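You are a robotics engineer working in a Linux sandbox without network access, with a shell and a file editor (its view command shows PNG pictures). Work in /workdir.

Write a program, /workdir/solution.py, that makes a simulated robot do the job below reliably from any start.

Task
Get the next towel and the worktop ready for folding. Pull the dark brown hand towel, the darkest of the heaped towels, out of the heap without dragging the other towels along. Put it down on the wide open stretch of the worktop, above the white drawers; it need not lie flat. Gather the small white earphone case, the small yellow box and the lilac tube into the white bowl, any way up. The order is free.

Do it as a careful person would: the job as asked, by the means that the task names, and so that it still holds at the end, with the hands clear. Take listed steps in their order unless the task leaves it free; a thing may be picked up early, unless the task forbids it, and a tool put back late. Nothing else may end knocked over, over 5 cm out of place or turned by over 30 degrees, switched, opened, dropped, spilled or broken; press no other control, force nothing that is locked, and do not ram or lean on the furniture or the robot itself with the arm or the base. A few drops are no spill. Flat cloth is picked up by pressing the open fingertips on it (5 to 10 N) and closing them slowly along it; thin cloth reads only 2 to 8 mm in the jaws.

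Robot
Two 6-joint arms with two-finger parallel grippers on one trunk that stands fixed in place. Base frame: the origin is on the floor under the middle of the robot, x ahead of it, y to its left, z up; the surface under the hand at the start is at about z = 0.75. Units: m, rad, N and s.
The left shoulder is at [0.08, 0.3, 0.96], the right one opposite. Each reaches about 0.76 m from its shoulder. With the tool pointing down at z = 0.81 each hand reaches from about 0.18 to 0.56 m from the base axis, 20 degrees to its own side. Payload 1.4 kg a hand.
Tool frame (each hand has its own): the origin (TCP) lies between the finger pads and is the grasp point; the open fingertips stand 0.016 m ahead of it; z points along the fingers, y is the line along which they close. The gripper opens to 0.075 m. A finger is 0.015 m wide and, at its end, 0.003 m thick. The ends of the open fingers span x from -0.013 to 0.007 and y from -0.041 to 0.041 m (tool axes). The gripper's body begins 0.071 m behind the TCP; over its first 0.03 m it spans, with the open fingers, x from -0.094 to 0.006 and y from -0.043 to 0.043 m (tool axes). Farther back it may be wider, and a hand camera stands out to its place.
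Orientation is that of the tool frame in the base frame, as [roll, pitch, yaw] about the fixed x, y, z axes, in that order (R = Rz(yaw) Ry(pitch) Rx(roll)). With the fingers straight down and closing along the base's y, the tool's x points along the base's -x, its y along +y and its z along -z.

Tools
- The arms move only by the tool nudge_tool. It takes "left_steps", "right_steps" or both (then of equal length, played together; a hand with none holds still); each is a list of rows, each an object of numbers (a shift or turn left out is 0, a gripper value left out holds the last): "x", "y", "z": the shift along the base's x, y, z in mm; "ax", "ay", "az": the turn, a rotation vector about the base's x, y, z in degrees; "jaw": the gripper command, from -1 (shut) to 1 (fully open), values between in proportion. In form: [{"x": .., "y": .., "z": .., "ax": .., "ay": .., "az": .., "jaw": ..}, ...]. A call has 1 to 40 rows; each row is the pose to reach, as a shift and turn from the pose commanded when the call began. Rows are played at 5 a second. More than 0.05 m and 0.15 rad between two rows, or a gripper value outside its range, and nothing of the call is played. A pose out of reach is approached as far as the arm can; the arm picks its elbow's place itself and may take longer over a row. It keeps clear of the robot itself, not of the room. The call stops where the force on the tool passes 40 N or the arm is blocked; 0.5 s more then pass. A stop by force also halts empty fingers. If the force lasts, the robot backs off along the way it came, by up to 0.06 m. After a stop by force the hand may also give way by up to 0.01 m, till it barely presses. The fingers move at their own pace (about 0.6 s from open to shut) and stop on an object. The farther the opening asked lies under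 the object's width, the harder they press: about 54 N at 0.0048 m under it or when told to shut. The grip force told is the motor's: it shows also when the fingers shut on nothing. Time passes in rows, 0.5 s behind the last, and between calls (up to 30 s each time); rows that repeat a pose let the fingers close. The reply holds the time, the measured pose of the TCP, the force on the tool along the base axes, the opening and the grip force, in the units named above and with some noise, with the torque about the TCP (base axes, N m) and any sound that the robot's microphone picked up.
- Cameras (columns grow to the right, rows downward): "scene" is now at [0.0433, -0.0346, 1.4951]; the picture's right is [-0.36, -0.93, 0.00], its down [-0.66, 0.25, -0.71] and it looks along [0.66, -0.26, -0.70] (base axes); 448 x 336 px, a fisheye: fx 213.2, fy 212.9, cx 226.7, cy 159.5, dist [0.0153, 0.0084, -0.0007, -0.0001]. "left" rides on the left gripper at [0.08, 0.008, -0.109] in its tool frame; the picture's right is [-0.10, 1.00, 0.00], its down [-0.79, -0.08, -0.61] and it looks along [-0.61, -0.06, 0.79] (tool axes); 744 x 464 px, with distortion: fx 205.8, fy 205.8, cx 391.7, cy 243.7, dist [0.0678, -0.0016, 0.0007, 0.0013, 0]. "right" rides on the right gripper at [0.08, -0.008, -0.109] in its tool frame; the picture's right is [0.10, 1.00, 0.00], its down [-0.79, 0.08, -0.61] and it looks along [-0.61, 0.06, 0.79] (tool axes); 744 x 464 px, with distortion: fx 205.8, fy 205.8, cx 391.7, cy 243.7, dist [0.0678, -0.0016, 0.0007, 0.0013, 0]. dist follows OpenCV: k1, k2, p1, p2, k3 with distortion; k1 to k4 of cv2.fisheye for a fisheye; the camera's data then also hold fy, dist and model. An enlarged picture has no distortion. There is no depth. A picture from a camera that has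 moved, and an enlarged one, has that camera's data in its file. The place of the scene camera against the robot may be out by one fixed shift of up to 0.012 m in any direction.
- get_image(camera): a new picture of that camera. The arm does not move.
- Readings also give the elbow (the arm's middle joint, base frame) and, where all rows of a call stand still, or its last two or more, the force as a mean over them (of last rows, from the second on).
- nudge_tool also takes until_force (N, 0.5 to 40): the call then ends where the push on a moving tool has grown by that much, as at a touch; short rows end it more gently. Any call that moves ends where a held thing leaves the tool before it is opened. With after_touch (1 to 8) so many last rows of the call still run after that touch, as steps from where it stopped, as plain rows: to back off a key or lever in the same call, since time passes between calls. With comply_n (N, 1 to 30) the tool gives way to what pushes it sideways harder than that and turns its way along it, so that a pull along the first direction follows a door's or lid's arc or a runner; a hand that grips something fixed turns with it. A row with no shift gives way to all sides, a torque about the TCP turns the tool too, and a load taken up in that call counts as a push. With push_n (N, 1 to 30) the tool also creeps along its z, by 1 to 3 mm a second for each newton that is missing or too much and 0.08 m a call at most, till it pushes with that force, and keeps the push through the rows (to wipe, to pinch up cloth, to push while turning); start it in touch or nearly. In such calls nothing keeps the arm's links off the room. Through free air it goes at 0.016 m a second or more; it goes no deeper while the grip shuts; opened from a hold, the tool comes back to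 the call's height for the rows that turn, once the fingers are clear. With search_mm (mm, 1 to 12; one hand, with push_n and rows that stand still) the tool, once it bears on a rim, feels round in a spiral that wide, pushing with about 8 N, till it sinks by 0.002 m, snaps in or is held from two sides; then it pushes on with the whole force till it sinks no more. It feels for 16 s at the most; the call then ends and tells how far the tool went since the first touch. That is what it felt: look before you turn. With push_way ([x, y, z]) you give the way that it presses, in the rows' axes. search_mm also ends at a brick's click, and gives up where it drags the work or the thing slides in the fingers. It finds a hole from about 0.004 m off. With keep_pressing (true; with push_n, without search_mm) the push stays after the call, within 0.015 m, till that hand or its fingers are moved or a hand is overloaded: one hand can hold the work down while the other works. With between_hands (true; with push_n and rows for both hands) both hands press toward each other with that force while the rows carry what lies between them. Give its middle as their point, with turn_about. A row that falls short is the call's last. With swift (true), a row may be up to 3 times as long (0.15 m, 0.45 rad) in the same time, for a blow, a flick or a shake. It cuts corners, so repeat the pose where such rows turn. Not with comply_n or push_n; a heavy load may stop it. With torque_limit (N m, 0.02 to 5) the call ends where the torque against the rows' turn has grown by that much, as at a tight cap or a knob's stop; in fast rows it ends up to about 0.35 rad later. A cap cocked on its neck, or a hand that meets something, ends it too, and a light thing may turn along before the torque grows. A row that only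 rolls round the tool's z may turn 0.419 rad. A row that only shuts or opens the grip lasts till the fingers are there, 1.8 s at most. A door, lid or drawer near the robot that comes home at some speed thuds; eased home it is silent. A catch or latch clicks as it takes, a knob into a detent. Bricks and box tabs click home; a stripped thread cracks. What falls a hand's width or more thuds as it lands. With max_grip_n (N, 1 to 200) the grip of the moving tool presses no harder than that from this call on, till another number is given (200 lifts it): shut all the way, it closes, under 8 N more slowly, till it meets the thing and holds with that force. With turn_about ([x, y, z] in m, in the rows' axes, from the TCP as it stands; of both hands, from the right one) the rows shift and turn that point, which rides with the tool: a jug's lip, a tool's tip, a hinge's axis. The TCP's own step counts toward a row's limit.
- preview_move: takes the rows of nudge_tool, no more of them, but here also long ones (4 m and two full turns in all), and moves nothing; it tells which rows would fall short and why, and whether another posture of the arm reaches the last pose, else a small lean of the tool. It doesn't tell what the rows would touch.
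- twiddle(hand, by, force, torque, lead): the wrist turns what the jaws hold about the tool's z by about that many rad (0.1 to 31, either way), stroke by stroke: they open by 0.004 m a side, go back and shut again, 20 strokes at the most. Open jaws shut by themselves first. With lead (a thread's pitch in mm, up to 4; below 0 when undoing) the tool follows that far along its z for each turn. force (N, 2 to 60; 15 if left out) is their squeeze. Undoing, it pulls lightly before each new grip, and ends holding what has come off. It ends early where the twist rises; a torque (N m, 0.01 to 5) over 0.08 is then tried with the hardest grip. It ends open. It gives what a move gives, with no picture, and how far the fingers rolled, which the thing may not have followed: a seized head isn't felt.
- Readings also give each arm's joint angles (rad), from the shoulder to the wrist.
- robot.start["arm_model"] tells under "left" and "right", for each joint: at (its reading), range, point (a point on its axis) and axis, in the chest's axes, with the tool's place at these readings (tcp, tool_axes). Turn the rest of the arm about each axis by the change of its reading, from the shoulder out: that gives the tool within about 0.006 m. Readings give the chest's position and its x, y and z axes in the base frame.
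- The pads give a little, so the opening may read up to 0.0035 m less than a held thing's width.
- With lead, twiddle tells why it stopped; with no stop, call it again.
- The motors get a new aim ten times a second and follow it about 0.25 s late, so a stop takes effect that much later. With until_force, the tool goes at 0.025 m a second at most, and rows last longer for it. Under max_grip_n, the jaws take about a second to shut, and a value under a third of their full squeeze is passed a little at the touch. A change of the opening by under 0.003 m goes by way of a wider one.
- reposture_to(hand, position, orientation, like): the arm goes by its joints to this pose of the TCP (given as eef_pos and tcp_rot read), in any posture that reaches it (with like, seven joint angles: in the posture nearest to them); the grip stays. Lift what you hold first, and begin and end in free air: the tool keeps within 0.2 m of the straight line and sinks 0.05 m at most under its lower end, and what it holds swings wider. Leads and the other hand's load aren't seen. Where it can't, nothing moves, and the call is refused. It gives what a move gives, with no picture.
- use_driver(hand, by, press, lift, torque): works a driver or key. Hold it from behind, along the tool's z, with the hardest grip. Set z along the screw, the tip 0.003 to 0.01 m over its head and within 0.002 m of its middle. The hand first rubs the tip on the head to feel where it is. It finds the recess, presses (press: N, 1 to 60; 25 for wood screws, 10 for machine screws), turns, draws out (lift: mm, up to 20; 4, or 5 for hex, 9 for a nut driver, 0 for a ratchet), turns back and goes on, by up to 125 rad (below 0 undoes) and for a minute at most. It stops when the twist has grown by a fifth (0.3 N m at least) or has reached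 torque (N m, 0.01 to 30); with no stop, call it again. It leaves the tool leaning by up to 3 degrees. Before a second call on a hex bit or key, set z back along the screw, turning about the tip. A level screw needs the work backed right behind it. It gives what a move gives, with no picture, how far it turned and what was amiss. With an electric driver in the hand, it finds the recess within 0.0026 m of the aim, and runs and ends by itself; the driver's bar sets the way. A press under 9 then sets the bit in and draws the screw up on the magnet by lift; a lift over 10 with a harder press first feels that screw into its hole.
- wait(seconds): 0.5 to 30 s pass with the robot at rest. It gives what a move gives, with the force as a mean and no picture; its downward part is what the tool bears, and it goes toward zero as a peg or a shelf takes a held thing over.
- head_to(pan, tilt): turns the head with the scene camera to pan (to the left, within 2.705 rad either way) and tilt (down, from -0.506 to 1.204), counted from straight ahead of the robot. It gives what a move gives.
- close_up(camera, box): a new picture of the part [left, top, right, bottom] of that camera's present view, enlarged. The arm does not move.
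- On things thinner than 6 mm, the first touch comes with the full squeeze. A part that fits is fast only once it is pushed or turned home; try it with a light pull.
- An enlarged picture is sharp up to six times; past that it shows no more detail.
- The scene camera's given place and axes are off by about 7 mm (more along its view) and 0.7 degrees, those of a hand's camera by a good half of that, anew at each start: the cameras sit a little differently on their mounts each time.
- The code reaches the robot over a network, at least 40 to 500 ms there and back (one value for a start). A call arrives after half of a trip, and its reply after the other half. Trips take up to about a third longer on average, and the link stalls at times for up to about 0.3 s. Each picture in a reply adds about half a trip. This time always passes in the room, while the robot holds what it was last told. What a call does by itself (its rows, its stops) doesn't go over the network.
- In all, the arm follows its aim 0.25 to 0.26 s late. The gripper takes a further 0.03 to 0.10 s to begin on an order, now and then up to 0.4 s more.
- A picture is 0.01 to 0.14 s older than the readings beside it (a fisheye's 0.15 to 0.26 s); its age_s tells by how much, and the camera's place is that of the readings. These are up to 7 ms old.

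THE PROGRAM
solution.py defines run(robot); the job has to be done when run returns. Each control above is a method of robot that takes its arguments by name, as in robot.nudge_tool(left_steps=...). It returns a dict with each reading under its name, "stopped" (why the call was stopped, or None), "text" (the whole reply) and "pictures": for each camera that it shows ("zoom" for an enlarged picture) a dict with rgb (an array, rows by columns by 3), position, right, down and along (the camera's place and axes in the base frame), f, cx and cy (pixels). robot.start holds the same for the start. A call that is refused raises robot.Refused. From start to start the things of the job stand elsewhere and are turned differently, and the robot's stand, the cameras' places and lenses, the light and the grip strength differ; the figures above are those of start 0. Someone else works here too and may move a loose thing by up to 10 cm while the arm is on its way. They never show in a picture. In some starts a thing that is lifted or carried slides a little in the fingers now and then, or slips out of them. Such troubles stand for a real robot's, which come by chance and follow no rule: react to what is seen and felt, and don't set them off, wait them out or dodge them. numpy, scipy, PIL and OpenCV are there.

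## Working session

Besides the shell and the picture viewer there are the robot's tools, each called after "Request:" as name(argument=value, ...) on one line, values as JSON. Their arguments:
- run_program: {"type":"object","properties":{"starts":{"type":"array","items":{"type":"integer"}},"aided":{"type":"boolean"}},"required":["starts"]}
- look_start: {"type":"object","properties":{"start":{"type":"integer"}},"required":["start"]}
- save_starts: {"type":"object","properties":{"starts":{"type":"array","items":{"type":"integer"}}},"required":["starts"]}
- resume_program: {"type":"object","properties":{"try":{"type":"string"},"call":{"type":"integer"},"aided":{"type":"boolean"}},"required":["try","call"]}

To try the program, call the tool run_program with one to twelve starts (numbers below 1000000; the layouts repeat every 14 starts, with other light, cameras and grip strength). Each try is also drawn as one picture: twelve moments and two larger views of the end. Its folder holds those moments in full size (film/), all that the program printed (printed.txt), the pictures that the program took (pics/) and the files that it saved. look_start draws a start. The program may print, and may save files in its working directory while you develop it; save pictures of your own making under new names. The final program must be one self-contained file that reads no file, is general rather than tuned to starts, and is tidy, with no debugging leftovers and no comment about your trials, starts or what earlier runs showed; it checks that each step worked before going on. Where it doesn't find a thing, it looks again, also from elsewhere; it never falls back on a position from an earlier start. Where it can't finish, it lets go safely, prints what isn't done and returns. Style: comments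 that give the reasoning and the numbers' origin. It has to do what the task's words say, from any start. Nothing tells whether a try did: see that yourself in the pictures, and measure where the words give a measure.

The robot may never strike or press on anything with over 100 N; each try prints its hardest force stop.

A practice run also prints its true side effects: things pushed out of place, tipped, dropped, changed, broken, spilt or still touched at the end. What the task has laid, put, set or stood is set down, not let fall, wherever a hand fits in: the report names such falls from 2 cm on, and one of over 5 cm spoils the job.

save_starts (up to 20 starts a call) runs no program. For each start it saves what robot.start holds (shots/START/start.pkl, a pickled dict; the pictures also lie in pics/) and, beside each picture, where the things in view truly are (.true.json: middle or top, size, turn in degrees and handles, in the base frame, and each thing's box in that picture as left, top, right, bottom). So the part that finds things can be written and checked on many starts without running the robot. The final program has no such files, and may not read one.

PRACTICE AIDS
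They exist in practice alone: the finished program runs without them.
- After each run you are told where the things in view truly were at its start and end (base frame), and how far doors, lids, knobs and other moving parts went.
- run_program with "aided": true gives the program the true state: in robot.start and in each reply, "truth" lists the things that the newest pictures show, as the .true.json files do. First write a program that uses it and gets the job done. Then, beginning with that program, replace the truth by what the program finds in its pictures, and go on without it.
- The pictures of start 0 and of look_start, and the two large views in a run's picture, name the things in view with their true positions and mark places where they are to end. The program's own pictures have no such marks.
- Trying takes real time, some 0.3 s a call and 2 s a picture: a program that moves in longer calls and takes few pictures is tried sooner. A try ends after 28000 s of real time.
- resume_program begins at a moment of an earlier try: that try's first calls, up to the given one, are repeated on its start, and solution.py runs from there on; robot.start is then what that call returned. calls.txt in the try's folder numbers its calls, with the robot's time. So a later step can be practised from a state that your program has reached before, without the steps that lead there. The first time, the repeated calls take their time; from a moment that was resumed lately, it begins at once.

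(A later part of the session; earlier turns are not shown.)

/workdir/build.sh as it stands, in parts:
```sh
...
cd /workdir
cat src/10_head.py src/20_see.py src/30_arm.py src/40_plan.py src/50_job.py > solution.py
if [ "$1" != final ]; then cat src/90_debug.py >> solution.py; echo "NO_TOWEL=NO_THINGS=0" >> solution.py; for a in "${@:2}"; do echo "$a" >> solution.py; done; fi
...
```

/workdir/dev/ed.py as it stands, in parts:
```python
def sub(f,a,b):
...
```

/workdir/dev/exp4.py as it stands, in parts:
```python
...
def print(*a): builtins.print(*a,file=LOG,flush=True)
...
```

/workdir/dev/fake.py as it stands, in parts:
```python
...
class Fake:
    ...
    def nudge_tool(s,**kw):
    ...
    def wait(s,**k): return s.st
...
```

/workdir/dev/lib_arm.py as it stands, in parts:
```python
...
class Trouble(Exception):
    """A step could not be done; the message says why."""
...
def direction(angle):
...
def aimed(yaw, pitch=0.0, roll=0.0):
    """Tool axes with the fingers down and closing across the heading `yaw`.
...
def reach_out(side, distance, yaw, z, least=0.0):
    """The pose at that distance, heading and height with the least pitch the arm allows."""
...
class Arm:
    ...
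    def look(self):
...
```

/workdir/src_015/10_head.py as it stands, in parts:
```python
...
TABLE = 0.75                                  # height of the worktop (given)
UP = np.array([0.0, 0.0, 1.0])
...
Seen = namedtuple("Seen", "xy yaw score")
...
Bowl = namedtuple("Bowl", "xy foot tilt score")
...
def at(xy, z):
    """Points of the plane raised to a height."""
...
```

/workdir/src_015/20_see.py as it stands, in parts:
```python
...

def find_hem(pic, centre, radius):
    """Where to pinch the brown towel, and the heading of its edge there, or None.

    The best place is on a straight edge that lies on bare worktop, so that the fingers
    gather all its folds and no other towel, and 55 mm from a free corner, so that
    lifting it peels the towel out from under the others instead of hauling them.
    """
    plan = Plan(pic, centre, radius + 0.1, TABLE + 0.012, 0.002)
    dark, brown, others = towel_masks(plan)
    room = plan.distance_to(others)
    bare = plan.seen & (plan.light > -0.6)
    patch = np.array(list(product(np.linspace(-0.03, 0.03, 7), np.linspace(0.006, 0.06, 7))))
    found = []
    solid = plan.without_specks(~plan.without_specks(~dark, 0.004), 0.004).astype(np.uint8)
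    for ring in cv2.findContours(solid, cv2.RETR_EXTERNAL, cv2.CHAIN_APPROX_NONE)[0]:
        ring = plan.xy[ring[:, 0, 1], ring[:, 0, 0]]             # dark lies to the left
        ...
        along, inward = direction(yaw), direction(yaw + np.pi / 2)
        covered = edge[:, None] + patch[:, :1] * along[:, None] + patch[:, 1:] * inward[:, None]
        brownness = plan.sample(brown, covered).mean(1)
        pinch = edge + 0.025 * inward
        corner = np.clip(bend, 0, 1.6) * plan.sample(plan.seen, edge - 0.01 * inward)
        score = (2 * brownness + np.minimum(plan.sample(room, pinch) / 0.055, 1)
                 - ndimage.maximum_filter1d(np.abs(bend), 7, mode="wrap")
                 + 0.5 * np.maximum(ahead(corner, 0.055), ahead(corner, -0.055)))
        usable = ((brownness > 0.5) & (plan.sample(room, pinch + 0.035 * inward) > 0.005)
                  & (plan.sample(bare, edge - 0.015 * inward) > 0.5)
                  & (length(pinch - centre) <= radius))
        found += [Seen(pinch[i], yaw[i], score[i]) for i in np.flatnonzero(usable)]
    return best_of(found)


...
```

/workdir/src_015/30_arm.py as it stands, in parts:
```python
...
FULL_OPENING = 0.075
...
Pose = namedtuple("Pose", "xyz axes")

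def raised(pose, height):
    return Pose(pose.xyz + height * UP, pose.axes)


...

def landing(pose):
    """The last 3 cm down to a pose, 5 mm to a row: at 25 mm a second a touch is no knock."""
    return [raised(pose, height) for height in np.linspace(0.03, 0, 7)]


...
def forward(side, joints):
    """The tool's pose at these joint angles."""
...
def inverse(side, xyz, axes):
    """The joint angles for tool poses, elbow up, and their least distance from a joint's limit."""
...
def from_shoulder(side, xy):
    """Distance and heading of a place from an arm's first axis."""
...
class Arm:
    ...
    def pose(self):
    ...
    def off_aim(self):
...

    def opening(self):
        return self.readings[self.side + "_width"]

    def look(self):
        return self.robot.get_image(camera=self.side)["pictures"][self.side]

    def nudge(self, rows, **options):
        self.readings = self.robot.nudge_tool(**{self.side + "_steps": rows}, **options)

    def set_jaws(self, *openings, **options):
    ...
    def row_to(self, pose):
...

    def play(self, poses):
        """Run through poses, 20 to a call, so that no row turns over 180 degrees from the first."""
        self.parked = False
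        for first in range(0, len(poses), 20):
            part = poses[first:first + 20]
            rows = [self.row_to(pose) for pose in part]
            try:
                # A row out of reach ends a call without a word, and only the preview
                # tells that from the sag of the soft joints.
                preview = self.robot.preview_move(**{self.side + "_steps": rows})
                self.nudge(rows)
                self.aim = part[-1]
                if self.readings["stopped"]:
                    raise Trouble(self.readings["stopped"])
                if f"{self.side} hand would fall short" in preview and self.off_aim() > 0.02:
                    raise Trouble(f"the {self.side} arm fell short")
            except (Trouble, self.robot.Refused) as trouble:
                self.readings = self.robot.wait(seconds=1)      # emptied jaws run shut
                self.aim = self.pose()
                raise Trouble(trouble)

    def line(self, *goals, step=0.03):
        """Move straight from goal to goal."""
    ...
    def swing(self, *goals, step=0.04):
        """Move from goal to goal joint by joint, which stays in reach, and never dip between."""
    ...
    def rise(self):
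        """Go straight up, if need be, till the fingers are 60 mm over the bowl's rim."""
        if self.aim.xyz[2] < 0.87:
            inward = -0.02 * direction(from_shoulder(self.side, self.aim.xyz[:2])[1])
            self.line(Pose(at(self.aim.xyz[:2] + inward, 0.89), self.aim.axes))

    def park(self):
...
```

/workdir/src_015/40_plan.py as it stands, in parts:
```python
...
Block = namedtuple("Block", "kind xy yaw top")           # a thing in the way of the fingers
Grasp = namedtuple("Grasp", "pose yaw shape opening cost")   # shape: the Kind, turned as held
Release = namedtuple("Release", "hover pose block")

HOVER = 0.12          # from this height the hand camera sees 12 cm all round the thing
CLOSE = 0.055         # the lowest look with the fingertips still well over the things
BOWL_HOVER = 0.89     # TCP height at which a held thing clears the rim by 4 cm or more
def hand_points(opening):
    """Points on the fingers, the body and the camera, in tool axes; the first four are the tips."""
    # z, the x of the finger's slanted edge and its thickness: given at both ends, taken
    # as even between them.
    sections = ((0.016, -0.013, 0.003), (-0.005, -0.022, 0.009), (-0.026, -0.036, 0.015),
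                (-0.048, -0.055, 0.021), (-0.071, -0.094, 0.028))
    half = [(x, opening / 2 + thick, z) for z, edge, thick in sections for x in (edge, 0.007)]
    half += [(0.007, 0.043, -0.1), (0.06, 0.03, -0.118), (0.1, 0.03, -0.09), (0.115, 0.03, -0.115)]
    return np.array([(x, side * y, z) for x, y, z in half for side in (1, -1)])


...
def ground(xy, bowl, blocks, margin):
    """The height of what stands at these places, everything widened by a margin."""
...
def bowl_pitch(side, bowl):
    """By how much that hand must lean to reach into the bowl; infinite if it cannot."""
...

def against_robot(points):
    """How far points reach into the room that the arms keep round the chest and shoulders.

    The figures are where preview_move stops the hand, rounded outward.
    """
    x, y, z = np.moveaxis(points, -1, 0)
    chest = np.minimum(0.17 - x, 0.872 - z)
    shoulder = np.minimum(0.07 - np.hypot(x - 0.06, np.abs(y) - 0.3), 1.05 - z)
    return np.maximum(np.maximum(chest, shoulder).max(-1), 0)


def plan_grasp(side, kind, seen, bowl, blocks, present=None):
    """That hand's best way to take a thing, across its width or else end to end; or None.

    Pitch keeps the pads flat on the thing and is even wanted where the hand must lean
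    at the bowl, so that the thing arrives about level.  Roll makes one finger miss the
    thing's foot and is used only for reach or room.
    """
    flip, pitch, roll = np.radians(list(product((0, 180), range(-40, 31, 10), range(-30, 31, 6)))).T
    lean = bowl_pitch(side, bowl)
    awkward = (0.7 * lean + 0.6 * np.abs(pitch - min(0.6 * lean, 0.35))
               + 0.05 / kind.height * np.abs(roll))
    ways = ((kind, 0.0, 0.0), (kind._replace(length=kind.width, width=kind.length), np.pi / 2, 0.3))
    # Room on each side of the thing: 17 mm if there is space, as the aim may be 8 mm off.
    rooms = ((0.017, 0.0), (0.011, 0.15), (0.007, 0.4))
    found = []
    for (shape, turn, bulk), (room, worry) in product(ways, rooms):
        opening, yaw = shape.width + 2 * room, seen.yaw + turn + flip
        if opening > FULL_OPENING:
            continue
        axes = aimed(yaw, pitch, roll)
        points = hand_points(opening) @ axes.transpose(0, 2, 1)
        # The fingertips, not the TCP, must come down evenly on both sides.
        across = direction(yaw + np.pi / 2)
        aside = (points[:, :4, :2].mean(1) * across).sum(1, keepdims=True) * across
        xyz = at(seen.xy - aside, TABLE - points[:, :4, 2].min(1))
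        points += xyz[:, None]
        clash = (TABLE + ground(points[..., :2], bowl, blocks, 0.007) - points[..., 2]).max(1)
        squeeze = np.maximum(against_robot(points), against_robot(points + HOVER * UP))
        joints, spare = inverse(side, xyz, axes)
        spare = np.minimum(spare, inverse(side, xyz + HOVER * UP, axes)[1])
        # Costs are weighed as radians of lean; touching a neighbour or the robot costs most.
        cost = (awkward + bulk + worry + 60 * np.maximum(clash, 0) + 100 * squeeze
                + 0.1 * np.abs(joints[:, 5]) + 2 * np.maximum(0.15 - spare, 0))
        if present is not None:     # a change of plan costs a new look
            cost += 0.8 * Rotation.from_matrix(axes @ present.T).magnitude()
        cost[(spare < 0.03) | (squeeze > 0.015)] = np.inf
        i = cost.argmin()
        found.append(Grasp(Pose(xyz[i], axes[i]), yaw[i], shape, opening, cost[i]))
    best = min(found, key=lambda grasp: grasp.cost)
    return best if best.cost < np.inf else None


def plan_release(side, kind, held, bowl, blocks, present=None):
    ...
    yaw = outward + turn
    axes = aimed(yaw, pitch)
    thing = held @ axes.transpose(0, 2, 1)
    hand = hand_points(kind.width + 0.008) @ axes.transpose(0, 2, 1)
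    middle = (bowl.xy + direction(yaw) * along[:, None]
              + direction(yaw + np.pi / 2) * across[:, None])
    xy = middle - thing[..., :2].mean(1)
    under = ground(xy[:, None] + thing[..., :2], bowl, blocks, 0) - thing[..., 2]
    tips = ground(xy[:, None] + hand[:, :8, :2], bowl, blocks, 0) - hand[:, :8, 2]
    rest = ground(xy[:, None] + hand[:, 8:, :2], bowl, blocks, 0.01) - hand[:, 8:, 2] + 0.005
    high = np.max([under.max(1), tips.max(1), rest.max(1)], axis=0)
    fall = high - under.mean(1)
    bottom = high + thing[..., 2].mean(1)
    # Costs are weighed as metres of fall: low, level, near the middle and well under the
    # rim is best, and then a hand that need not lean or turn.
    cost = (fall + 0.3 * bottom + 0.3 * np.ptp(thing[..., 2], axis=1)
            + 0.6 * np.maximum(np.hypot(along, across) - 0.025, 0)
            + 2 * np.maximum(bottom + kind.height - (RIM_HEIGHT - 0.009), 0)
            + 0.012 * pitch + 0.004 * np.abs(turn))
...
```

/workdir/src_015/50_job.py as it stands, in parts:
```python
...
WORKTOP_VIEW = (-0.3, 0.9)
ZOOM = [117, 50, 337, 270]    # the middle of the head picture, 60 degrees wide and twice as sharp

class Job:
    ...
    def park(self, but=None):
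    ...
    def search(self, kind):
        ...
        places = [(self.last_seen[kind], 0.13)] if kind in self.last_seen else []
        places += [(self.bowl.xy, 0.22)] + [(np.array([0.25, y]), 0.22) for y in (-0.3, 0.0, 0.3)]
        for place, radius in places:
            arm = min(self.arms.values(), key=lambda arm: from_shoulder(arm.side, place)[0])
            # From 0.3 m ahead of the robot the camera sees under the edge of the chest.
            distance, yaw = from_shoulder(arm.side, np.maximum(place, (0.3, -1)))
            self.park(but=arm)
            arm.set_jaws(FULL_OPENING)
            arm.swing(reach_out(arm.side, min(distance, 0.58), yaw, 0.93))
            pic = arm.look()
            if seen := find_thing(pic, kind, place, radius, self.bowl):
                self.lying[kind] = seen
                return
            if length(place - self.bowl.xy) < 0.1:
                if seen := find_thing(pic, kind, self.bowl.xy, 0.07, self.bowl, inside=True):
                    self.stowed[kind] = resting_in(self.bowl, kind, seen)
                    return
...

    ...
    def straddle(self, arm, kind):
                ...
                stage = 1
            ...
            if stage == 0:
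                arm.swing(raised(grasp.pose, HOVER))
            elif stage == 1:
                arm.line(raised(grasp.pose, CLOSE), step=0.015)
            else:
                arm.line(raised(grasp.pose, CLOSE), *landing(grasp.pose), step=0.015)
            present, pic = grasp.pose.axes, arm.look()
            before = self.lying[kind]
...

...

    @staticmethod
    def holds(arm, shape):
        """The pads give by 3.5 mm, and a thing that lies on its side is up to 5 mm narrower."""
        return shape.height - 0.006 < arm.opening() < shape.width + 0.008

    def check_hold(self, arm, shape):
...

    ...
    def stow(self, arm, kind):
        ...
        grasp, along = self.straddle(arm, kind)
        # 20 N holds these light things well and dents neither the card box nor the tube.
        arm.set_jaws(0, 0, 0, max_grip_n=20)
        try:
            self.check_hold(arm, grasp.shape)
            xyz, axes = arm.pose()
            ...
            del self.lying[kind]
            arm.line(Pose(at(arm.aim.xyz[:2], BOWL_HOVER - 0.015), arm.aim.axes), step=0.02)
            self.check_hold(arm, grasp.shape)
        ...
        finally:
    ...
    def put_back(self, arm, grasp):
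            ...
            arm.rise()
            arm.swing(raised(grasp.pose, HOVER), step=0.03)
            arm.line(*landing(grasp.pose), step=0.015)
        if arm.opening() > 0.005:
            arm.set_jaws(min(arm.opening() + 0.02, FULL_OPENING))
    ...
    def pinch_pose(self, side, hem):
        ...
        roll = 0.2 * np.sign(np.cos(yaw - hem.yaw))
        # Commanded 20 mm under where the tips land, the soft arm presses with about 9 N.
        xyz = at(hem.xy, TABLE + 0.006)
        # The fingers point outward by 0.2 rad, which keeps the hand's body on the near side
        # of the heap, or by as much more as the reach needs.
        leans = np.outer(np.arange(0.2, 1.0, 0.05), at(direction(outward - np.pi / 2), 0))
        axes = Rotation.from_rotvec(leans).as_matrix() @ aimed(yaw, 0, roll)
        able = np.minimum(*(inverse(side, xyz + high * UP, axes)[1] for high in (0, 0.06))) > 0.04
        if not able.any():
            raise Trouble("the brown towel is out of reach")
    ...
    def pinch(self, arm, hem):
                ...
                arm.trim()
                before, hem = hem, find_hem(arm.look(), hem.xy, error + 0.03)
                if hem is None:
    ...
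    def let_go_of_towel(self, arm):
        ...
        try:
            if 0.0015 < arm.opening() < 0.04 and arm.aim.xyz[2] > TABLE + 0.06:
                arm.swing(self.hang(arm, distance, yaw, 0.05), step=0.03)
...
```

```bash
cd /workdir && cat > dev/e1.py <<'E'
from ed import sub
# ---------------------------------------------------------------- arms
sub('30_arm.py','''def raised(pose, height):
    return Pose(pose.xyz + height * UP, pose.axes)
''','''def raised(pose, height, way=UP):
    """The pose that much higher; `way` is the shift for each unit of height."""
    return Pose(pose.xyz + height * way, pose.axes)
''')
sub('30_arm.py','''def landing(pose):
    """The last 3 cm down to a pose, 5 mm to a row: at 25 mm a second a touch is no knock."""
    return [raised(pose, height) for height in np.linspace(0.03, 0, 7)]
''','''def landing(pose, way=UP):
    """The last 3 cm down to a pose, 5 mm to a row: at 25 mm a second a touch is no knock."""
    return [raised(pose, height, way) for height in np.linspace(0.03, 0, 7)]
''')
sub('30_arm.py','''    def nudge(self, rows, **options):
        self.readings = self.robot.nudge_tool(**{self.side + "_steps": rows}, **options)
''','''    def give_up(self, reason):
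        """After a stop the robot counts from where the hand is, so `aim` has to as well."""
        self.readings = self.robot.wait(seconds=1)      # emptied jaws run shut
        self.aim = self.pose()
        raise Trouble(reason)

    def nudge(self, rows, **options):
        try:
            self.readings = self.robot.nudge_tool(**{self.side + "_steps": rows}, **options)
        except self.robot.Refused as refusal:
            self.give_up(refusal)
        if self.readings["stopped"]:
            self.give_up(self.readings["stopped"])
''')
sub('30_arm.py','''    def opening(self):
        return self.readings[self.side + "_width"]
''','''    def opening(self):
        return self.readings[self.side + "_width"]

    def grips(self, least, most):
        """Whether the jaws press on something that wide; halted halfway, they read under 3 N."""
        return least < self.opening() < most and self.readings[self.side + "_finger_force"] > 3
''')
sub('30_arm.py','''    def play(self, poses):
        """Run through poses, 20 to a call, so that no row turns over 180 degrees from the first."""
        self.parked = False
        for first in range(0, len(poses), 20):
            part = poses[first:first + 20]
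            rows = [self.row_to(pose) for pose in part]
            try:
                # A row out of reach ends a call without a word, and only the preview
                # tells that from the sag of the soft joints.
                preview = self.robot.preview_move(**{self.side + "_steps": rows})
                self.nudge(rows)
                self.aim = part[-1]
                if self.readings["stopped"]:
                    raise Trouble(self.readings["stopped"])
                if f"{self.side} hand would fall short" in preview and self.off_aim() > 0.02:
                    raise Trouble(f"the {self.side} arm fell short")
            except (Trouble, self.robot.Refused) as trouble:
                self.readings = self.robot.wait(seconds=1)      # emptied jaws run shut
                self.aim = self.pose()
                raise Trouble(trouble)
''','''    def reaches(self, poses):
        rows = [self.row_to(pose) for pose in poses]
        preview = self.robot.preview_move(**{self.side + "_steps": rows})
        return f"{self.side} hand would fall short" not in preview["text"]

    def play(self, poses):
        """Run through poses, 20 to a call, so that no row turns over 180 degrees from the first."""
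        self.parked = False
        for first in range(0, len(poses), 20):
            part = poses[first:first + 20]
            # A row out of reach ends a call without a word, and only the preview tells
            # that from the sag of the soft joints.
            reached = self.reaches(part)
            self.nudge([self.row_to(pose) for pose in part])
            self.aim = part[-1]
            if not reached and self.off_aim() > 0.02:
                self.give_up(f"the {self.side} arm fell short")
''')
sub('30_arm.py','''        """Go straight up, if need be, till the fingers are 60 mm over the bowl's rim."""
        if self.aim.xyz[2] < 0.87:
            inward = -0.02 * direction(from_shoulder(self.side, self.aim.xyz[:2])[1])
            self.line(Pose(at(self.aim.xyz[:2] + inward, 0.89), self.aim.axes))
''','''        """Go up, if need be, till the fingers are 60 mm over the bowl's rim.

        Far out the way leans toward the shoulder, as the arm reaches less far higher up.
        Near the chest it leads straight up, back along the fingers, or else forward.
        """
        xyz, axes = self.aim
        if xyz[2] < 0.87:
            shifts = (-0.02 * direction(from_shoulder(self.side, xyz[:2])[1]), (0, 0),
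                      (xyz[2] - 0.89) * axes[:2, 2] / max(-axes[2, 2], 0.5), (0.05, 0), (0.12, 0))
            goals = [Pose(at(xyz[:2] + shift, 0.89), axes) for shift in shifts]
            self.line(next((goal for goal in goals if self.reaches([goal])), goals[1]))
''')
# ---------------------------------------------------------------- plans
sub('40_plan.py','''Grasp = namedtuple("Grasp", "pose yaw shape opening cost")   # shape: the Kind, turned as held
''','''# way: back from the pose for each unit of height; shape: the Kind, turned as it is held.
Grasp = namedtuple("Grasp", "pose way yaw shape opening cost")
''')
sub('40_plan.py','''    """Points on the fingers, the body and the camera, in tool axes; the first four are the tips."""
    # z, the x of the finger's slanted edge and its thickness: given at both ends, taken
    # as even between them.
    sections = ((0.016, -0.013, 0.003), (-0.005, -0.022, 0.009), (-0.026, -0.036, 0.015),
                (-0.048, -0.055, 0.021), (-0.071, -0.094, 0.028))
    half = [(x, opening / 2 + thick, z) for z, edge, thick in sections for x in (edge, 0.007)]
    half += [(0.007, 0.043, -0.1), (0.06, 0.03, -0.118), (0.1, 0.03, -0.09), (0.115, 0.03, -0.115)]
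    return''','''    """Points on the hand, in tool axes; the first four are the fingertips' corners."""
    # The finger's slanted edge and its thickness are given at both ends.
    sections = zip(np.linspace(0.016, -0.071, 9), np.linspace(0.003, 0.028, 9),
                   (-0.013, -0.018, -0.022, -0.029, -0.036, -0.046, -0.056, -0.075, -0.094))
    half = [(x, opening / 2 + thick, z) for z, thick, edge in sections for x in (edge, 0.007)]
    half += [(-0.094, 0.02, -0.071), (-0.094, 0.043, -0.1), (0.007, 0.043, -0.1),      # the body
             (0.06, 0.03, -0.118), (0.1, 0.03, -0.09), (0.115, 0.03, -0.115),          # the camera
             (-0.075, 0.03, -0.19), (-0.015, 0.03, -0.19)]                             # the wrist
    return''')
sub('40_plan.py','''def against_robot(points):
    """How far points reach into the room that the arms keep round the chest and shoulders.

    The figures are where preview_move stops the hand, rounded outward.
    """
    x, y, z = np.moveaxis(points, -1, 0)
    chest = np.minimum(0.17 - x, 0.872 - z)
    shoulder = np.minimum(0.07 - np.hypot(x - 0.06, np.abs(y) - 0.3), 1.05 - z)
    return np.maximum(np.maximum(chest, shoulder).max(-1), 0)
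''','''def clear_of_robot(points):
    """How far points stay from the room that the arms keep round the chest and shoulders.

    The chest is a slab that overhangs the worktop.  The figures are where preview_move
    stops the hand.
    """
    x, y, z = np.moveaxis(points, -1, 0)
    chest = np.maximum(x - 0.164, np.abs(z - 0.825) - 0.035)
    shoulder = np.maximum(np.hypot(x - 0.06, np.abs(y) - 0.3) - 0.06, z - 1.05)
    return np.minimum(chest, shoulder).min(-1)
''')
sub('40_plan.py','''    thing's foot and is used only for reach or room.
    """
    flip, pitch, roll = np.radians(list(product((0, 180), range(-40, 31, 10), range(-30, 31, 6)))).T
    lean = bowl_pitch(side, bowl)
    awkward = (0.7 * lean + 0.6 * np.abs(pitch - min(0.6 * lean, 0.35))
               + 0.05 / kind.height * np.abs(roll))
    ways = ((kind, 0.0, 0.0), (kind._replace(length=kind.width, width=kind.length), np.pi / 2, 0.3))
''','''    thing's foot and is used only for reach or room.  The hand comes straight down or,
    to get under the chest's edge, slanting along its fingers.
    """
    slanting, flip, pitch, roll = np.array(list(product(
        (0, 1), (0, np.pi), np.radians(range(-40, 31, 10)), np.radians(range(-30, 31, 6))))).T
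    lean = bowl_pitch(side, bowl)
    awkward = (0.7 * lean + 0.6 * np.abs(pitch - min(0.6 * lean, 0.35))
               + 0.05 / kind.height * np.abs(roll) + 0.2 * slanting)
    holds = ((kind, 0, 0), (kind._replace(length=kind.width, width=kind.length), np.pi / 2, 0.3))
''')
sub('40_plan.py','product(ways, rooms)','product(holds, rooms)')
sub('40_plan.py','''        squeeze = np.maximum(against_robot(points), against_robot(points + HOVER * UP))
        joints, spare = inverse(side, xyz, axes)
        spare = np.minimum(spare, inverse(side, xyz + HOVER * UP, axes)[1])
        # Costs are weighed as radians of lean; touching a neighbour or the robot costs most.
        cost = (awkward + bulk + worry + 60 * np.maximum(clash, 0) + 100 * squeeze
                + 0.1 * np.abs(joints[:, 5]) + 2 * np.maximum(0.15 - spare, 0))
''','''        way = at(-(slanting * np.tan(pitch))[:, None] * direction(yaw), 1)
        clear = np.min([clear_of_robot(points + height * way[:, None])
                        for height in np.linspace(0, HOVER, 7)], axis=0)
        joints, spare = inverse(side, xyz, axes)
        spare = np.minimum(spare, inverse(side, xyz + HOVER * way, axes)[1])
        # Costs are weighed as radians of lean; touching a neighbour or the robot costs most.
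        cost = (awkward + bulk + worry + 60 * np.maximum(clash, 0) + 60 * np.maximum(0.015 - clear, 0)
                + 0.1 * np.abs(joints[:, 5]) + 2 * np.maximum(0.15 - spare, 0))
''')
sub('40_plan.py','cost[(spare < 0.03) | (squeeze > 0.015)] = np.inf','cost[(spare < 0.03) | (clear < 0)] = np.inf')
sub('40_plan.py','Grasp(Pose(xyz[i], axes[i]), yaw[i]','Grasp(Pose(xyz[i], axes[i]), way[i], yaw[i]')
sub('40_plan.py','''    tips = ground(xy[:, None] + hand[:, :8, :2], bowl, blocks, 0) - hand[:, :8, 2]
    rest = ground(xy[:, None] + hand[:, 8:, :2], bowl, blocks, 0.01) - hand[:, 8:, 2] + 0.005
''','''    # The fingers' last 3 cm may touch; the rest of the hand keeps its distance.
    tips = ground(xy[:, None] + hand[:, :16, :2], bowl, blocks, 0) - hand[:, :16, 2]
    rest = ground(xy[:, None] + hand[:, 16:, :2], bowl, blocks, 0.01) - hand[:, 16:, 2] + 0.005
''')
# ---------------------------------------------------------------- job
sub('50_job.py','''                arm.swing(raised(grasp.pose, HOVER))
            elif stage == 1:
                arm.line(raised(grasp.pose, CLOSE), step=0.015)
            else:
                arm.line(raised(grasp.pose, CLOSE), *landing(grasp.pose), step=0.015)
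''','''                arm.swing(raised(grasp.pose, HOVER, grasp.way))
            else:
                rest = landing(grasp.pose, grasp.way) if stage == 2 else []
                arm.line(raised(grasp.pose, CLOSE, grasp.way), *rest, step=0.015)
''')
sub('50_job.py','return shape.height - 0.006 < arm.opening() < shape.width + 0.008','return arm.grips(shape.height - 0.006, shape.width + 0.008)')
sub('50_job.py','''        arm.set_jaws(0, 0, 0, max_grip_n=20)
        try:
''','''        try:
            arm.set_jaws(0, 0, 0, max_grip_n=20)
''')
sub('50_job.py','''        # 20 N holds these light things well and dents neither the card box nor the tube.
        try:
''','''        try:
            # 20 N holds these light things well and dents neither the card box nor the tube.
''')
sub('50_job.py','arm.line(Pose(at(arm.aim.xyz[:2], BOWL_HOVER - 0.015), arm.aim.axes), step=0.02)','arm.line(raised(arm.aim, BOWL_HOVER - 0.015 - arm.aim.xyz[2], grasp.way), step=0.02)')
sub('50_job.py','''            arm.swing(raised(grasp.pose, HOVER), step=0.03)
            arm.line(*landing(grasp.pose), step=0.015)
''','''            arm.swing(raised(grasp.pose, HOVER, grasp.way), step=0.03)
            arm.line(*landing(grasp.pose, grasp.way), step=0.015)
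''')
E
cd dev && python3 e1.py && cd .. && ./build.sh final && cat > dev/feas.py <<'E'
import sys; sys.path.insert(0,'/workdir')
import solution as S, numpy as np, time
bowl=S.Bowl(np.array([0.51,0.04]),0.75,np.zeros(2),1)
t=time.time()
for y in (-0.3,-0.24,-0.16,-0.1):
  print('y',y)
  for x in (0.14,0.15,0.16,0.17,0.18,0.19,0.2,0.22,0.24):
    row=[]
    for yaw in range(0,180,20):
        seen=S.Seen(np.array([x,y]),np.radians(yaw),1)
        g=[(S.plan_grasp(s,S.CASE,seen,bowl,[]),s) for s in ('right','left')]
        g=[a for a in g if a[0]]
        if not g: row.append('      -       '); continue
        b,s=min(g,key=lambda a:a[0].cost)
        z=b.pose.axes[:,2]; p=np.degrees(np.arctan2(z[:2]@S.direction(b.yaw),-z[2])); r=np.degrees(np.arcsin(z[:2]@S.direction(b.yaw+np.pi/2)))
        row.append(f"{s[0]}{'/' if abs(b.way[:2]).max()>0 else '|'}{p:3.0f},{r:3.0f},{b.opening*1000:2.0f} {b.cost:.1f}"[:14].ljust(14))
    print(x,' '.join(row))
print(time.time()-t)
E
python3 dev/feas.py
```

```text
1255 solution.py
y -0.3
0.14       -              -              -              -              -              -              -              -              -       
0.15       -              -              -              -              -              -              -              -              -       
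0.16 r/-30, -0,65 1       -              -              -              -              -              -              -              -       
0.17 r/-30, -0,65 1 r/-40, -0,65 2       -              -        r/-30, -0,74 2 r/-30, -0,74 2       -              -        r/-40, -0,65 2
0.18 r/-30, -0,65 1 r/-30, -0,65 1 r/-40,  0,45 2 r/-40, -0,74 2 r/-30, -0,74 1 r/-30, -0,74 1 r/-40, -0,74 2 r/-40, -0,45 2 r/-30, -0,65 1
0.19 r|-30, -0,65 0 r/-30, -0,65 1 r/-30,  0,65 1 r/-30, -0,74 2 r/-30, -0,74 1 r/-30, -0,74 1 r/-30, -0,74 2 r/-30, -0,65 1 r/-30, -0,65 1
0.2 r|-20, -0,65 0 r/-30, -0,65 0 r|-10,  6,53 1 r|-30, -0,53 1 r|-30, -0,74 1 r|-30, -0,74 1 r|-30, -0,53 1 r|-10, -6,53 1 r/-30, -0,65 0
0.22 r|-20, -0,65 0 r|-20, -0,65 0 r|-10,  0,65 0 r|-30, -0,65 0 r|  0, 12,65 0 r|  0,-12,65 0 r|-30, -0,65 0 r|-10, -0,65 0 r|-20, -0,65 0
0.24 r|-10, -0,65 0 r|-10,  0,65 0 r|-10,  0,65 0 r|-10, -0,65 0 r|  0,  0,65 0 r|  0,  0,65 0 r|-10, -0,65 0 r|-10, -0,65 0 r|-10, -0,65 0
y -0.24
0.14       -              -              -              -              -              -              -              -              -       
0.15       -              -              -              -              -              -              -              -              -       
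0.16 r/-30, -0,65 1       -              -              -              -              -              -              -              -       
0.17 r/-30, -0,65 1 r/-30, -0,45 2       -              -        r/-30, -0,74 2 r/-30, -0,74 2       -              -        r/-40, -0,65 2
0.18 r/-30, -0,65 1 r/-20, -0,65 1 l/-40,  0,45 2 r/-40, -0,74 2 r/-30, -0,74 1 r/-30, -0,74 1 r/-30, 18,66 3 r/-40, -0,45 2 r/-20, -0,65 1
0.19 r|-30, -0,65 0 r/-20, -0,65 1 r/-30,  0,65 1 r/-20, -0,74 2 r/-30, -0,74 1 r/-30, -0,74 1 r/-20, -0,74 2 r/-30, -0,65 1 r/-20, -0,65 1
0.2 r|-20, -0,65 0 r|-20, -0,65 0 r|-20,  0,53 1 r|-10, -0,74 1 r|-20, -0,74 1 r|-20, -0,74 1 r/-20, -0,74 1 r|-10, -6,53 1 r|-10, -0,65 0
0.22 r|-20, -0,65 0 r|-10,  0,65 0 r|-20,  0,65 0 r|-30, -0,65 0 r|  0, 12,65 0 r|  0,-12,65 0 r|-30, -0,65 0 r|-10, -0,65 0 r|-10, -0,65 0
0.24 r|-10, -0,65 0 r|-10,  0,65 0 r|-10,  0,65 0 r|-10, -0,65 0 r|  0,  0,65 0 r|  0,  0,65 0 r|-10, -0,65 0 r|-10, -0,65 0 r|-10, -0,65 0
y -0.16
0.14       -              -              -              -              -              -              -              -              -       
0.15       -              -              -              -              -              -              -              -              -       
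0.16 r/-30, -0,65 1       -              -              -              -              -              -              -              -       
0.17 r/-30, -0,65 1 r/-30, -0,45 2       -              -        r/-30, -0,74 2 r/-30, -0,74 2       -              -        r/-40, -0,65 1
0.18 r/-10, -0,65 0 l/-20, -0,65 1 l/-40,  0,45 2 r/-40, -0,74 2 r/-30, -0,74 1 r/-30, -0,74 1 l/-40, -0,74 2 r/-40, -0,45 2 r/-20, -0,65 1
0.19 r|-10, -0,65 0 l|-10,  0,65 1 r|-10,  6,53 1 r/-40, -0,74 2 r/-10, -0,74 1 r/-10, -0,74 1 l/-20, -0,74 1 r/-40, -0,53 1 r/-20, -0,65 1
0.2 r|-10, -0,65 0 l|-10,  0,65 0 r|-10,  6,53 1 r|-10, -0,74 1 r|-10, -0,74 1 r|-10, -0,74 1 l|-10, -0,74 1 r|-10, -6,53 1 r|-10, -0,65 0
0.22 r|-10, -0,65 0 r|-10,  0,65 0 r|-10,  0,65 0 r|-10,  6,65 0 r|  0, 12,65 0 l| 20,-12,53 0 r|-30, -0,65 0 r|-10, -0,65 0 r|-10, -0,65 0
0.24 r|-10, -0,65 0 r|-10,  0,65 0 r|-10,  0,65 0 r|-10, -0,65 0 r|  0,  0,65 0 l| 10, -0,65 0 r|-10, -0,65 0 r|-10, -0,65 0 r|-10, -0,65 0
y -0.1
0.14       -              -              -              -              -              -              -              -              -       
0.15       -              -              -              -              -              -              -              -              -       
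0.16 r/-30, -0,65 1       -              -              -              -              -              -              -              -       
0.17 l/-10, -0,65 1 l/-30, -0,45 2       -              -        r/-30, -0,74 2 r/-30, -0,74 2       -              -        r/-40, -0,65 1
0.18 l/-10, -0,65 0 l/-20, -0,65 1 l/-40,  0,45 2 r/-40, -0,74 2 l/-10, -0,74 1 l/-20, -0,74 1 l/-40, -0,74 2 r/-40, -0,45 2 r/-20, -0,65 1
0.19 l|-10, -0,65 0 l/-20, -0,65 1 r|-10,  6,53 1 r/-40, -0,74 2 l|-10, -0,74 1 l/-10, -0,74 1 l/-40, -0,74 1 l|-10, -6,53 1 l|-10, -0,65 1
0.2 l|-10, -0,65 0 l|-10,  0,65 0 r|-10,  6,53 1 l|-10, -6,74 1 l|-10, -0,74 0 l|-10, -0,74 0 l| -0,-18,53 1 l|-10,-12,53 1 l|-10, -0,65 0
0.22 l|-10, -0,65 0 l|-10,  0,65 0 l|-10,  0,65 0 r|-10,  6,65 0 r|  0, 12,65 0 l| 10,-12,53 0 r|-30, -0,65 0 r|-10, -0,65 0 r|-10, -0,65 0
0.24 l|-10, -0,65 0 l|-10,  0,65 0 l|-10,  0,65 0 r|-10, -0,65 0 r|  0,  0,65 0 l|  0,  0,65 0 l|  0,-12,65 0 r|-10, -0,65 0 r|-10, -0,65 0
17.12840461730957
```

```bash
cd /workdir && cat > dev/e2.py <<'E'
from ed import sub
sub('50_job.py','''        places += [(self.bowl.xy, 0.22)] + [(np.array([0.25, y]), 0.22) for y in (-0.3, 0.0, 0.3)]
        for place, radius in places:
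            arm = min(self.arms.values(), key=lambda arm: from_shoulder(arm.side, place)[0])
            # From 0.3 m ahead of the robot the camera sees under the edge of the chest.
            distance, yaw = from_shoulder(arm.side, np.maximum(place, (0.3, -1)))
            self.park(but=arm)
            arm.set_jaws(FULL_OPENING)
            arm.swing(reach_out(arm.side, min(distance, 0.58), yaw, 0.93))
            pic = arm.look()
''','''        places += [(self.bowl.xy, 0.22)]
        places += [(np.array([0.22, y]), 0.22) for y in (-0.25, -0.08, 0.08, 0.25)]
        for place, radius in places:
            arm = min(self.arms.values(), key=lambda arm: from_shoulder(arm.side, place)[0])
            distance, yaw = from_shoulder(arm.side, np.maximum(place, (0.26, -1)))
            view = reach_out(arm.side, min(distance, 0.58), yaw, 0.93)
            if place[0] < 0.26 and distance < 0.35:
                # The camera looks ahead of the hand: turned, it sees under the chest's edge.
                view = Pose(view.xyz, aimed(yaw + np.copysign(1.5, yaw)))
            self.park(but=arm)
            arm.set_jaws(FULL_OPENING)
            arm.swing(view)
            pic = arm.look()
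''')
sub('20_see.py','def find_hem(pic, centre, radius):','def find_hem(pic, centre, radius, chosen=None):')
sub('20_see.py','''    lifting it peels the towel out from under the others instead of hauling them.
    """''','''    lifting it peels the towel out from under the others instead of hauling them.
    An edge that runs like the one already `chosen` counts for more, lest the hand dither.
    """''')
sub('20_see.py','''        usable = ((brownness''','''        if chosen:
            score += np.cos(yaw - chosen.yaw)
        usable = ((brownness''')
sub('50_job.py','find_hem(arm.look(), hem.xy, error + 0.03)','find_hem(arm.look(), hem.xy, error + 0.03, hem)')
sub('50_job.py','''        # Commanded 20 mm under where the tips land, the soft arm presses with about 9 N.
        xyz = at(hem.xy, TABLE + 0.006)
        # The fingers point outward by 0.2 rad, which keeps the hand's body on the near side
        # of the heap, or by as much more as the reach needs.
        leans = np.outer(np.arange(0.2, 1.0, 0.05), at(direction(outward - np.pi / 2), 0))
        axes = Rotation.from_rotvec(leans).as_matrix() @ aimed(yaw, 0, roll)
''','''        # Commanded 20 mm under where the tips land, the soft arm presses with about 9 N.
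        xyz = at(hem.xy, TABLE + 0.006)
        # Along the edge the fingers point outward by 0.2 rad, which keeps the hand's body on
        # the near side of the heap.  They lean farther out only where the reach needs it.
        leans = np.outer(np.arange(0, 0.8, 0.05), at(direction(outward - np.pi / 2), 0))
        axes = (Rotation.from_rotvec(leans).as_matrix()
                @ aimed(yaw, 0.2 * np.cos(yaw - outward), roll))
''')
sub('50_job.py','''    @staticmethod
    def check_towel(arm):
        """One fold reads 5 mm in the jaws, all of them 15 mm, empty jaws nothing."""
        if arm.opening() < 0.0015:
            raise''','''    @staticmethod
    def check_towel(arm):
        if not arm.grips(*TOWEL_GRIP):
            raise''')
sub('50_job.py','if 0.0015 < arm.opening() < 0.04 and arm.aim','if arm.grips(*TOWEL_GRIP) and arm.aim')
sub('50_job.py','''ZOOM = [''','''TOWEL_GRIP = (0.0015, 0.03)   # one fold reads 5 mm in the jaws, all of them 15, empty jaws nothing
ZOOM = [''')
E
cd dev && python3 e2.py && cd .. && ./build.sh final && cat dev/fake.py && python3 dev/fake.py 0 4 9 2>&1 | tail
```

```text
1263 solution.py
"""No physics: checks row limits, reach and the plans, with perception replaced by the truth."""
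import sys,json,pickle,numpy as np
sys.path[:0]=['/workdir','/workdir/dev']
import solution as S
from truth import truth
from geo import load
from scipy.spatial.transform import Rotation as Rot
np.set_printoptions(precision=3,suppress=True)
class Fake:
    class Refused(Exception): pass
    def __init__(s,n,shake=0,seed=0):
        s.start=pickle.load(open(f'/workdir/shots/{n}/start.pkl','rb')); s.st=dict(s.start); T=s.T=truth(n); s.n=n
        r=np.random.default_rng(seed)
        s.things={k:[np.array(T[m]['centre'][:2])+shake*r.uniform(-1,1,2),np.radians(T[m]['yaw']+o)+(shake>0)*r.uniform(0,3)] for k,m,o in((S.CASE,'case',0),(S.BOX,'box',90),(S.TUBE,'tube',90))}
        s.bowl=np.array(T['bowl']['centre'][:2]); s.held=None; s.calls=0; s.low=9
    def nudge_tool(s,**kw):
        s.calls+=1
        for h in('left','right'):
            rows=kw.get(h+'_steps')
            if not rows: continue
            assert len(rows)<=40
            p0=np.array(s.st[h+'_eef_pos']);R0=Rot.from_euler('xyz',s.st[h+'_tcp_rot']).as_matrix();pp,RR=p0,R0
            s.st=dict(s.st)
            for r in rows:
                p=p0+np.array([r.get(k,0) for k in 'xyz'])/1000;R=Rot.from_rotvec(np.radians([r.get(k,0) for k in('ax','ay','az')])).as_matrix()@R0
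                assert np.linalg.norm(p-pp)<=.05 and Rot.from_matrix(R@RR.T).magnitude()<=.15,(p-pp,Rot.from_matrix(R@RR.T).magnitude())
                if S.inverse(h,p,R)[1]<-.03: print('   UNREACHABLE',p,S.inverse(h,p,R))
                pp,RR=p,R
                if 'jaw' in r:
                    assert -1<=r['jaw']<=1; w=(r['jaw']+1)*.0375
                    near=[k for k,v in s.things.items() if np.linalg.norm(v[0]-p[:2])<.02]
                    if w<.01 and near: s.held=near[0]; w=s.held.width; del s.things[s.held]
                    elif w<.01: w=s.held.width if s.held else .012
                    elif w>.03 and s.held and w>s.held.width: s.held=None
                    s.st[h+'_width']=w
            s.st[h+'_eef_pos']=p.tolist(); s.st[h+'_tcp_rot']=Rot.from_matrix(R).as_euler('xyz').tolist(); s.st['time_s']+=len(rows)*.2+.6
        return s.st
    def wait(s,**k): return s.st
    def __getattr__(s,n): return lambda **k: dict(pictures=dict(zoom=0,scene=0,left=0,right=0))
pr,pg=S.plan_release,S.plan_grasp
def lean(P): return round(np.degrees(np.arccos(np.clip(-P.axes[2,2],-1,1))))
def go(n,shake=0,seed=0,verbose=True):
    f=Fake(n,shake,seed); out={}
    S.find_thing=lambda pic,kind,c,r,bowl=None,inside=False: S.Seen(*f.things[kind],1.) if kind in f.things else None
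    S.Job.look_into_bowl=lambda *a: None
    S.find_bowl=lambda *a,**k: S.Bowl(f.bowl,.75,np.zeros(2),1.)
    top=f.T['top']; a0=np.radians(top['yaw']+135); hem=S.turned(np.array([.406,-.601])-[.644,-.276],a0)+top['top'][:2]
    S.find_hem=lambda *a: S.Seen(hem,np.radians(124)+a0,3.5)
    S.Job.choose_spot=lambda self,side: (lambda d,y: S.SHOULDER[side][:2]+min(d,.62)*S.direction(y))(*S.from_shoulder(side,np.array(top['top'][:2])))
    S.Job.towel_lies_at=lambda *a: True
    def g(side,kind,seen,bowl,blocks,present=None):
        r=pg(side,kind,seen,bowl,blocks,present)
        if present is not None and r: out[kind.name]=f"{kind.name[-4:]} {side[0]} z{r.pose.xyz[2]:.3f} {'L' if r.shape!=kind else ''}l{lean(r.pose)} r{np.degrees(np.arcsin(r.pose.axes[2,1])):.0f} o{(r.opening-r.shape.width)*500:.0f}"
        return r
    def p(side,kind,held,bowl,blocks,present=None):
        r=pr(side,kind,held,bowl,blocks,present)
        if present is not None and r: out[kind.name]+=f" > l{lean(r.pose)} {np.round(S.turned(r.block.xy,-r.block.yaw)*1000)} t{np.degrees(r.block.yaw-S.from_shoulder(side,bowl.xy)[1]):.0f} z{r.pose.xyz[2]:.3f}"
        return r
    S.plan_grasp,S.plan_release=g,p
    S.run(f)
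    if verbose: print(n,round(f.st['time_s']),f.calls,' | '.join(out.values()))
if __name__=='__main__':
    if sys.argv[1]=='shake':
        for seed in range(int(sys.argv[2])): go(seed%14,.07,seed)
    else:
        for n in sys.argv[1:]: go(int(n))
    ~~~~~~~~~~^^^^^^^^^^^^^^^^^^^^^^^^^^^^^^^^^^^^^^^^^^^
  File "/workdir/solution.py", line 631, in swing
    self.play(poses)
    ~~~~~~~~~^^^^^^^
  File "/workdir/solution.py", line 598, in play
    reached = self.reaches(part)
  File "/workdir/solution.py", line 589, in reaches
    return f"{self.side} hand would fall short" not in preview["text"]
                                                       ~~~~~~~^^^^^^^^
KeyError: 'text'
```

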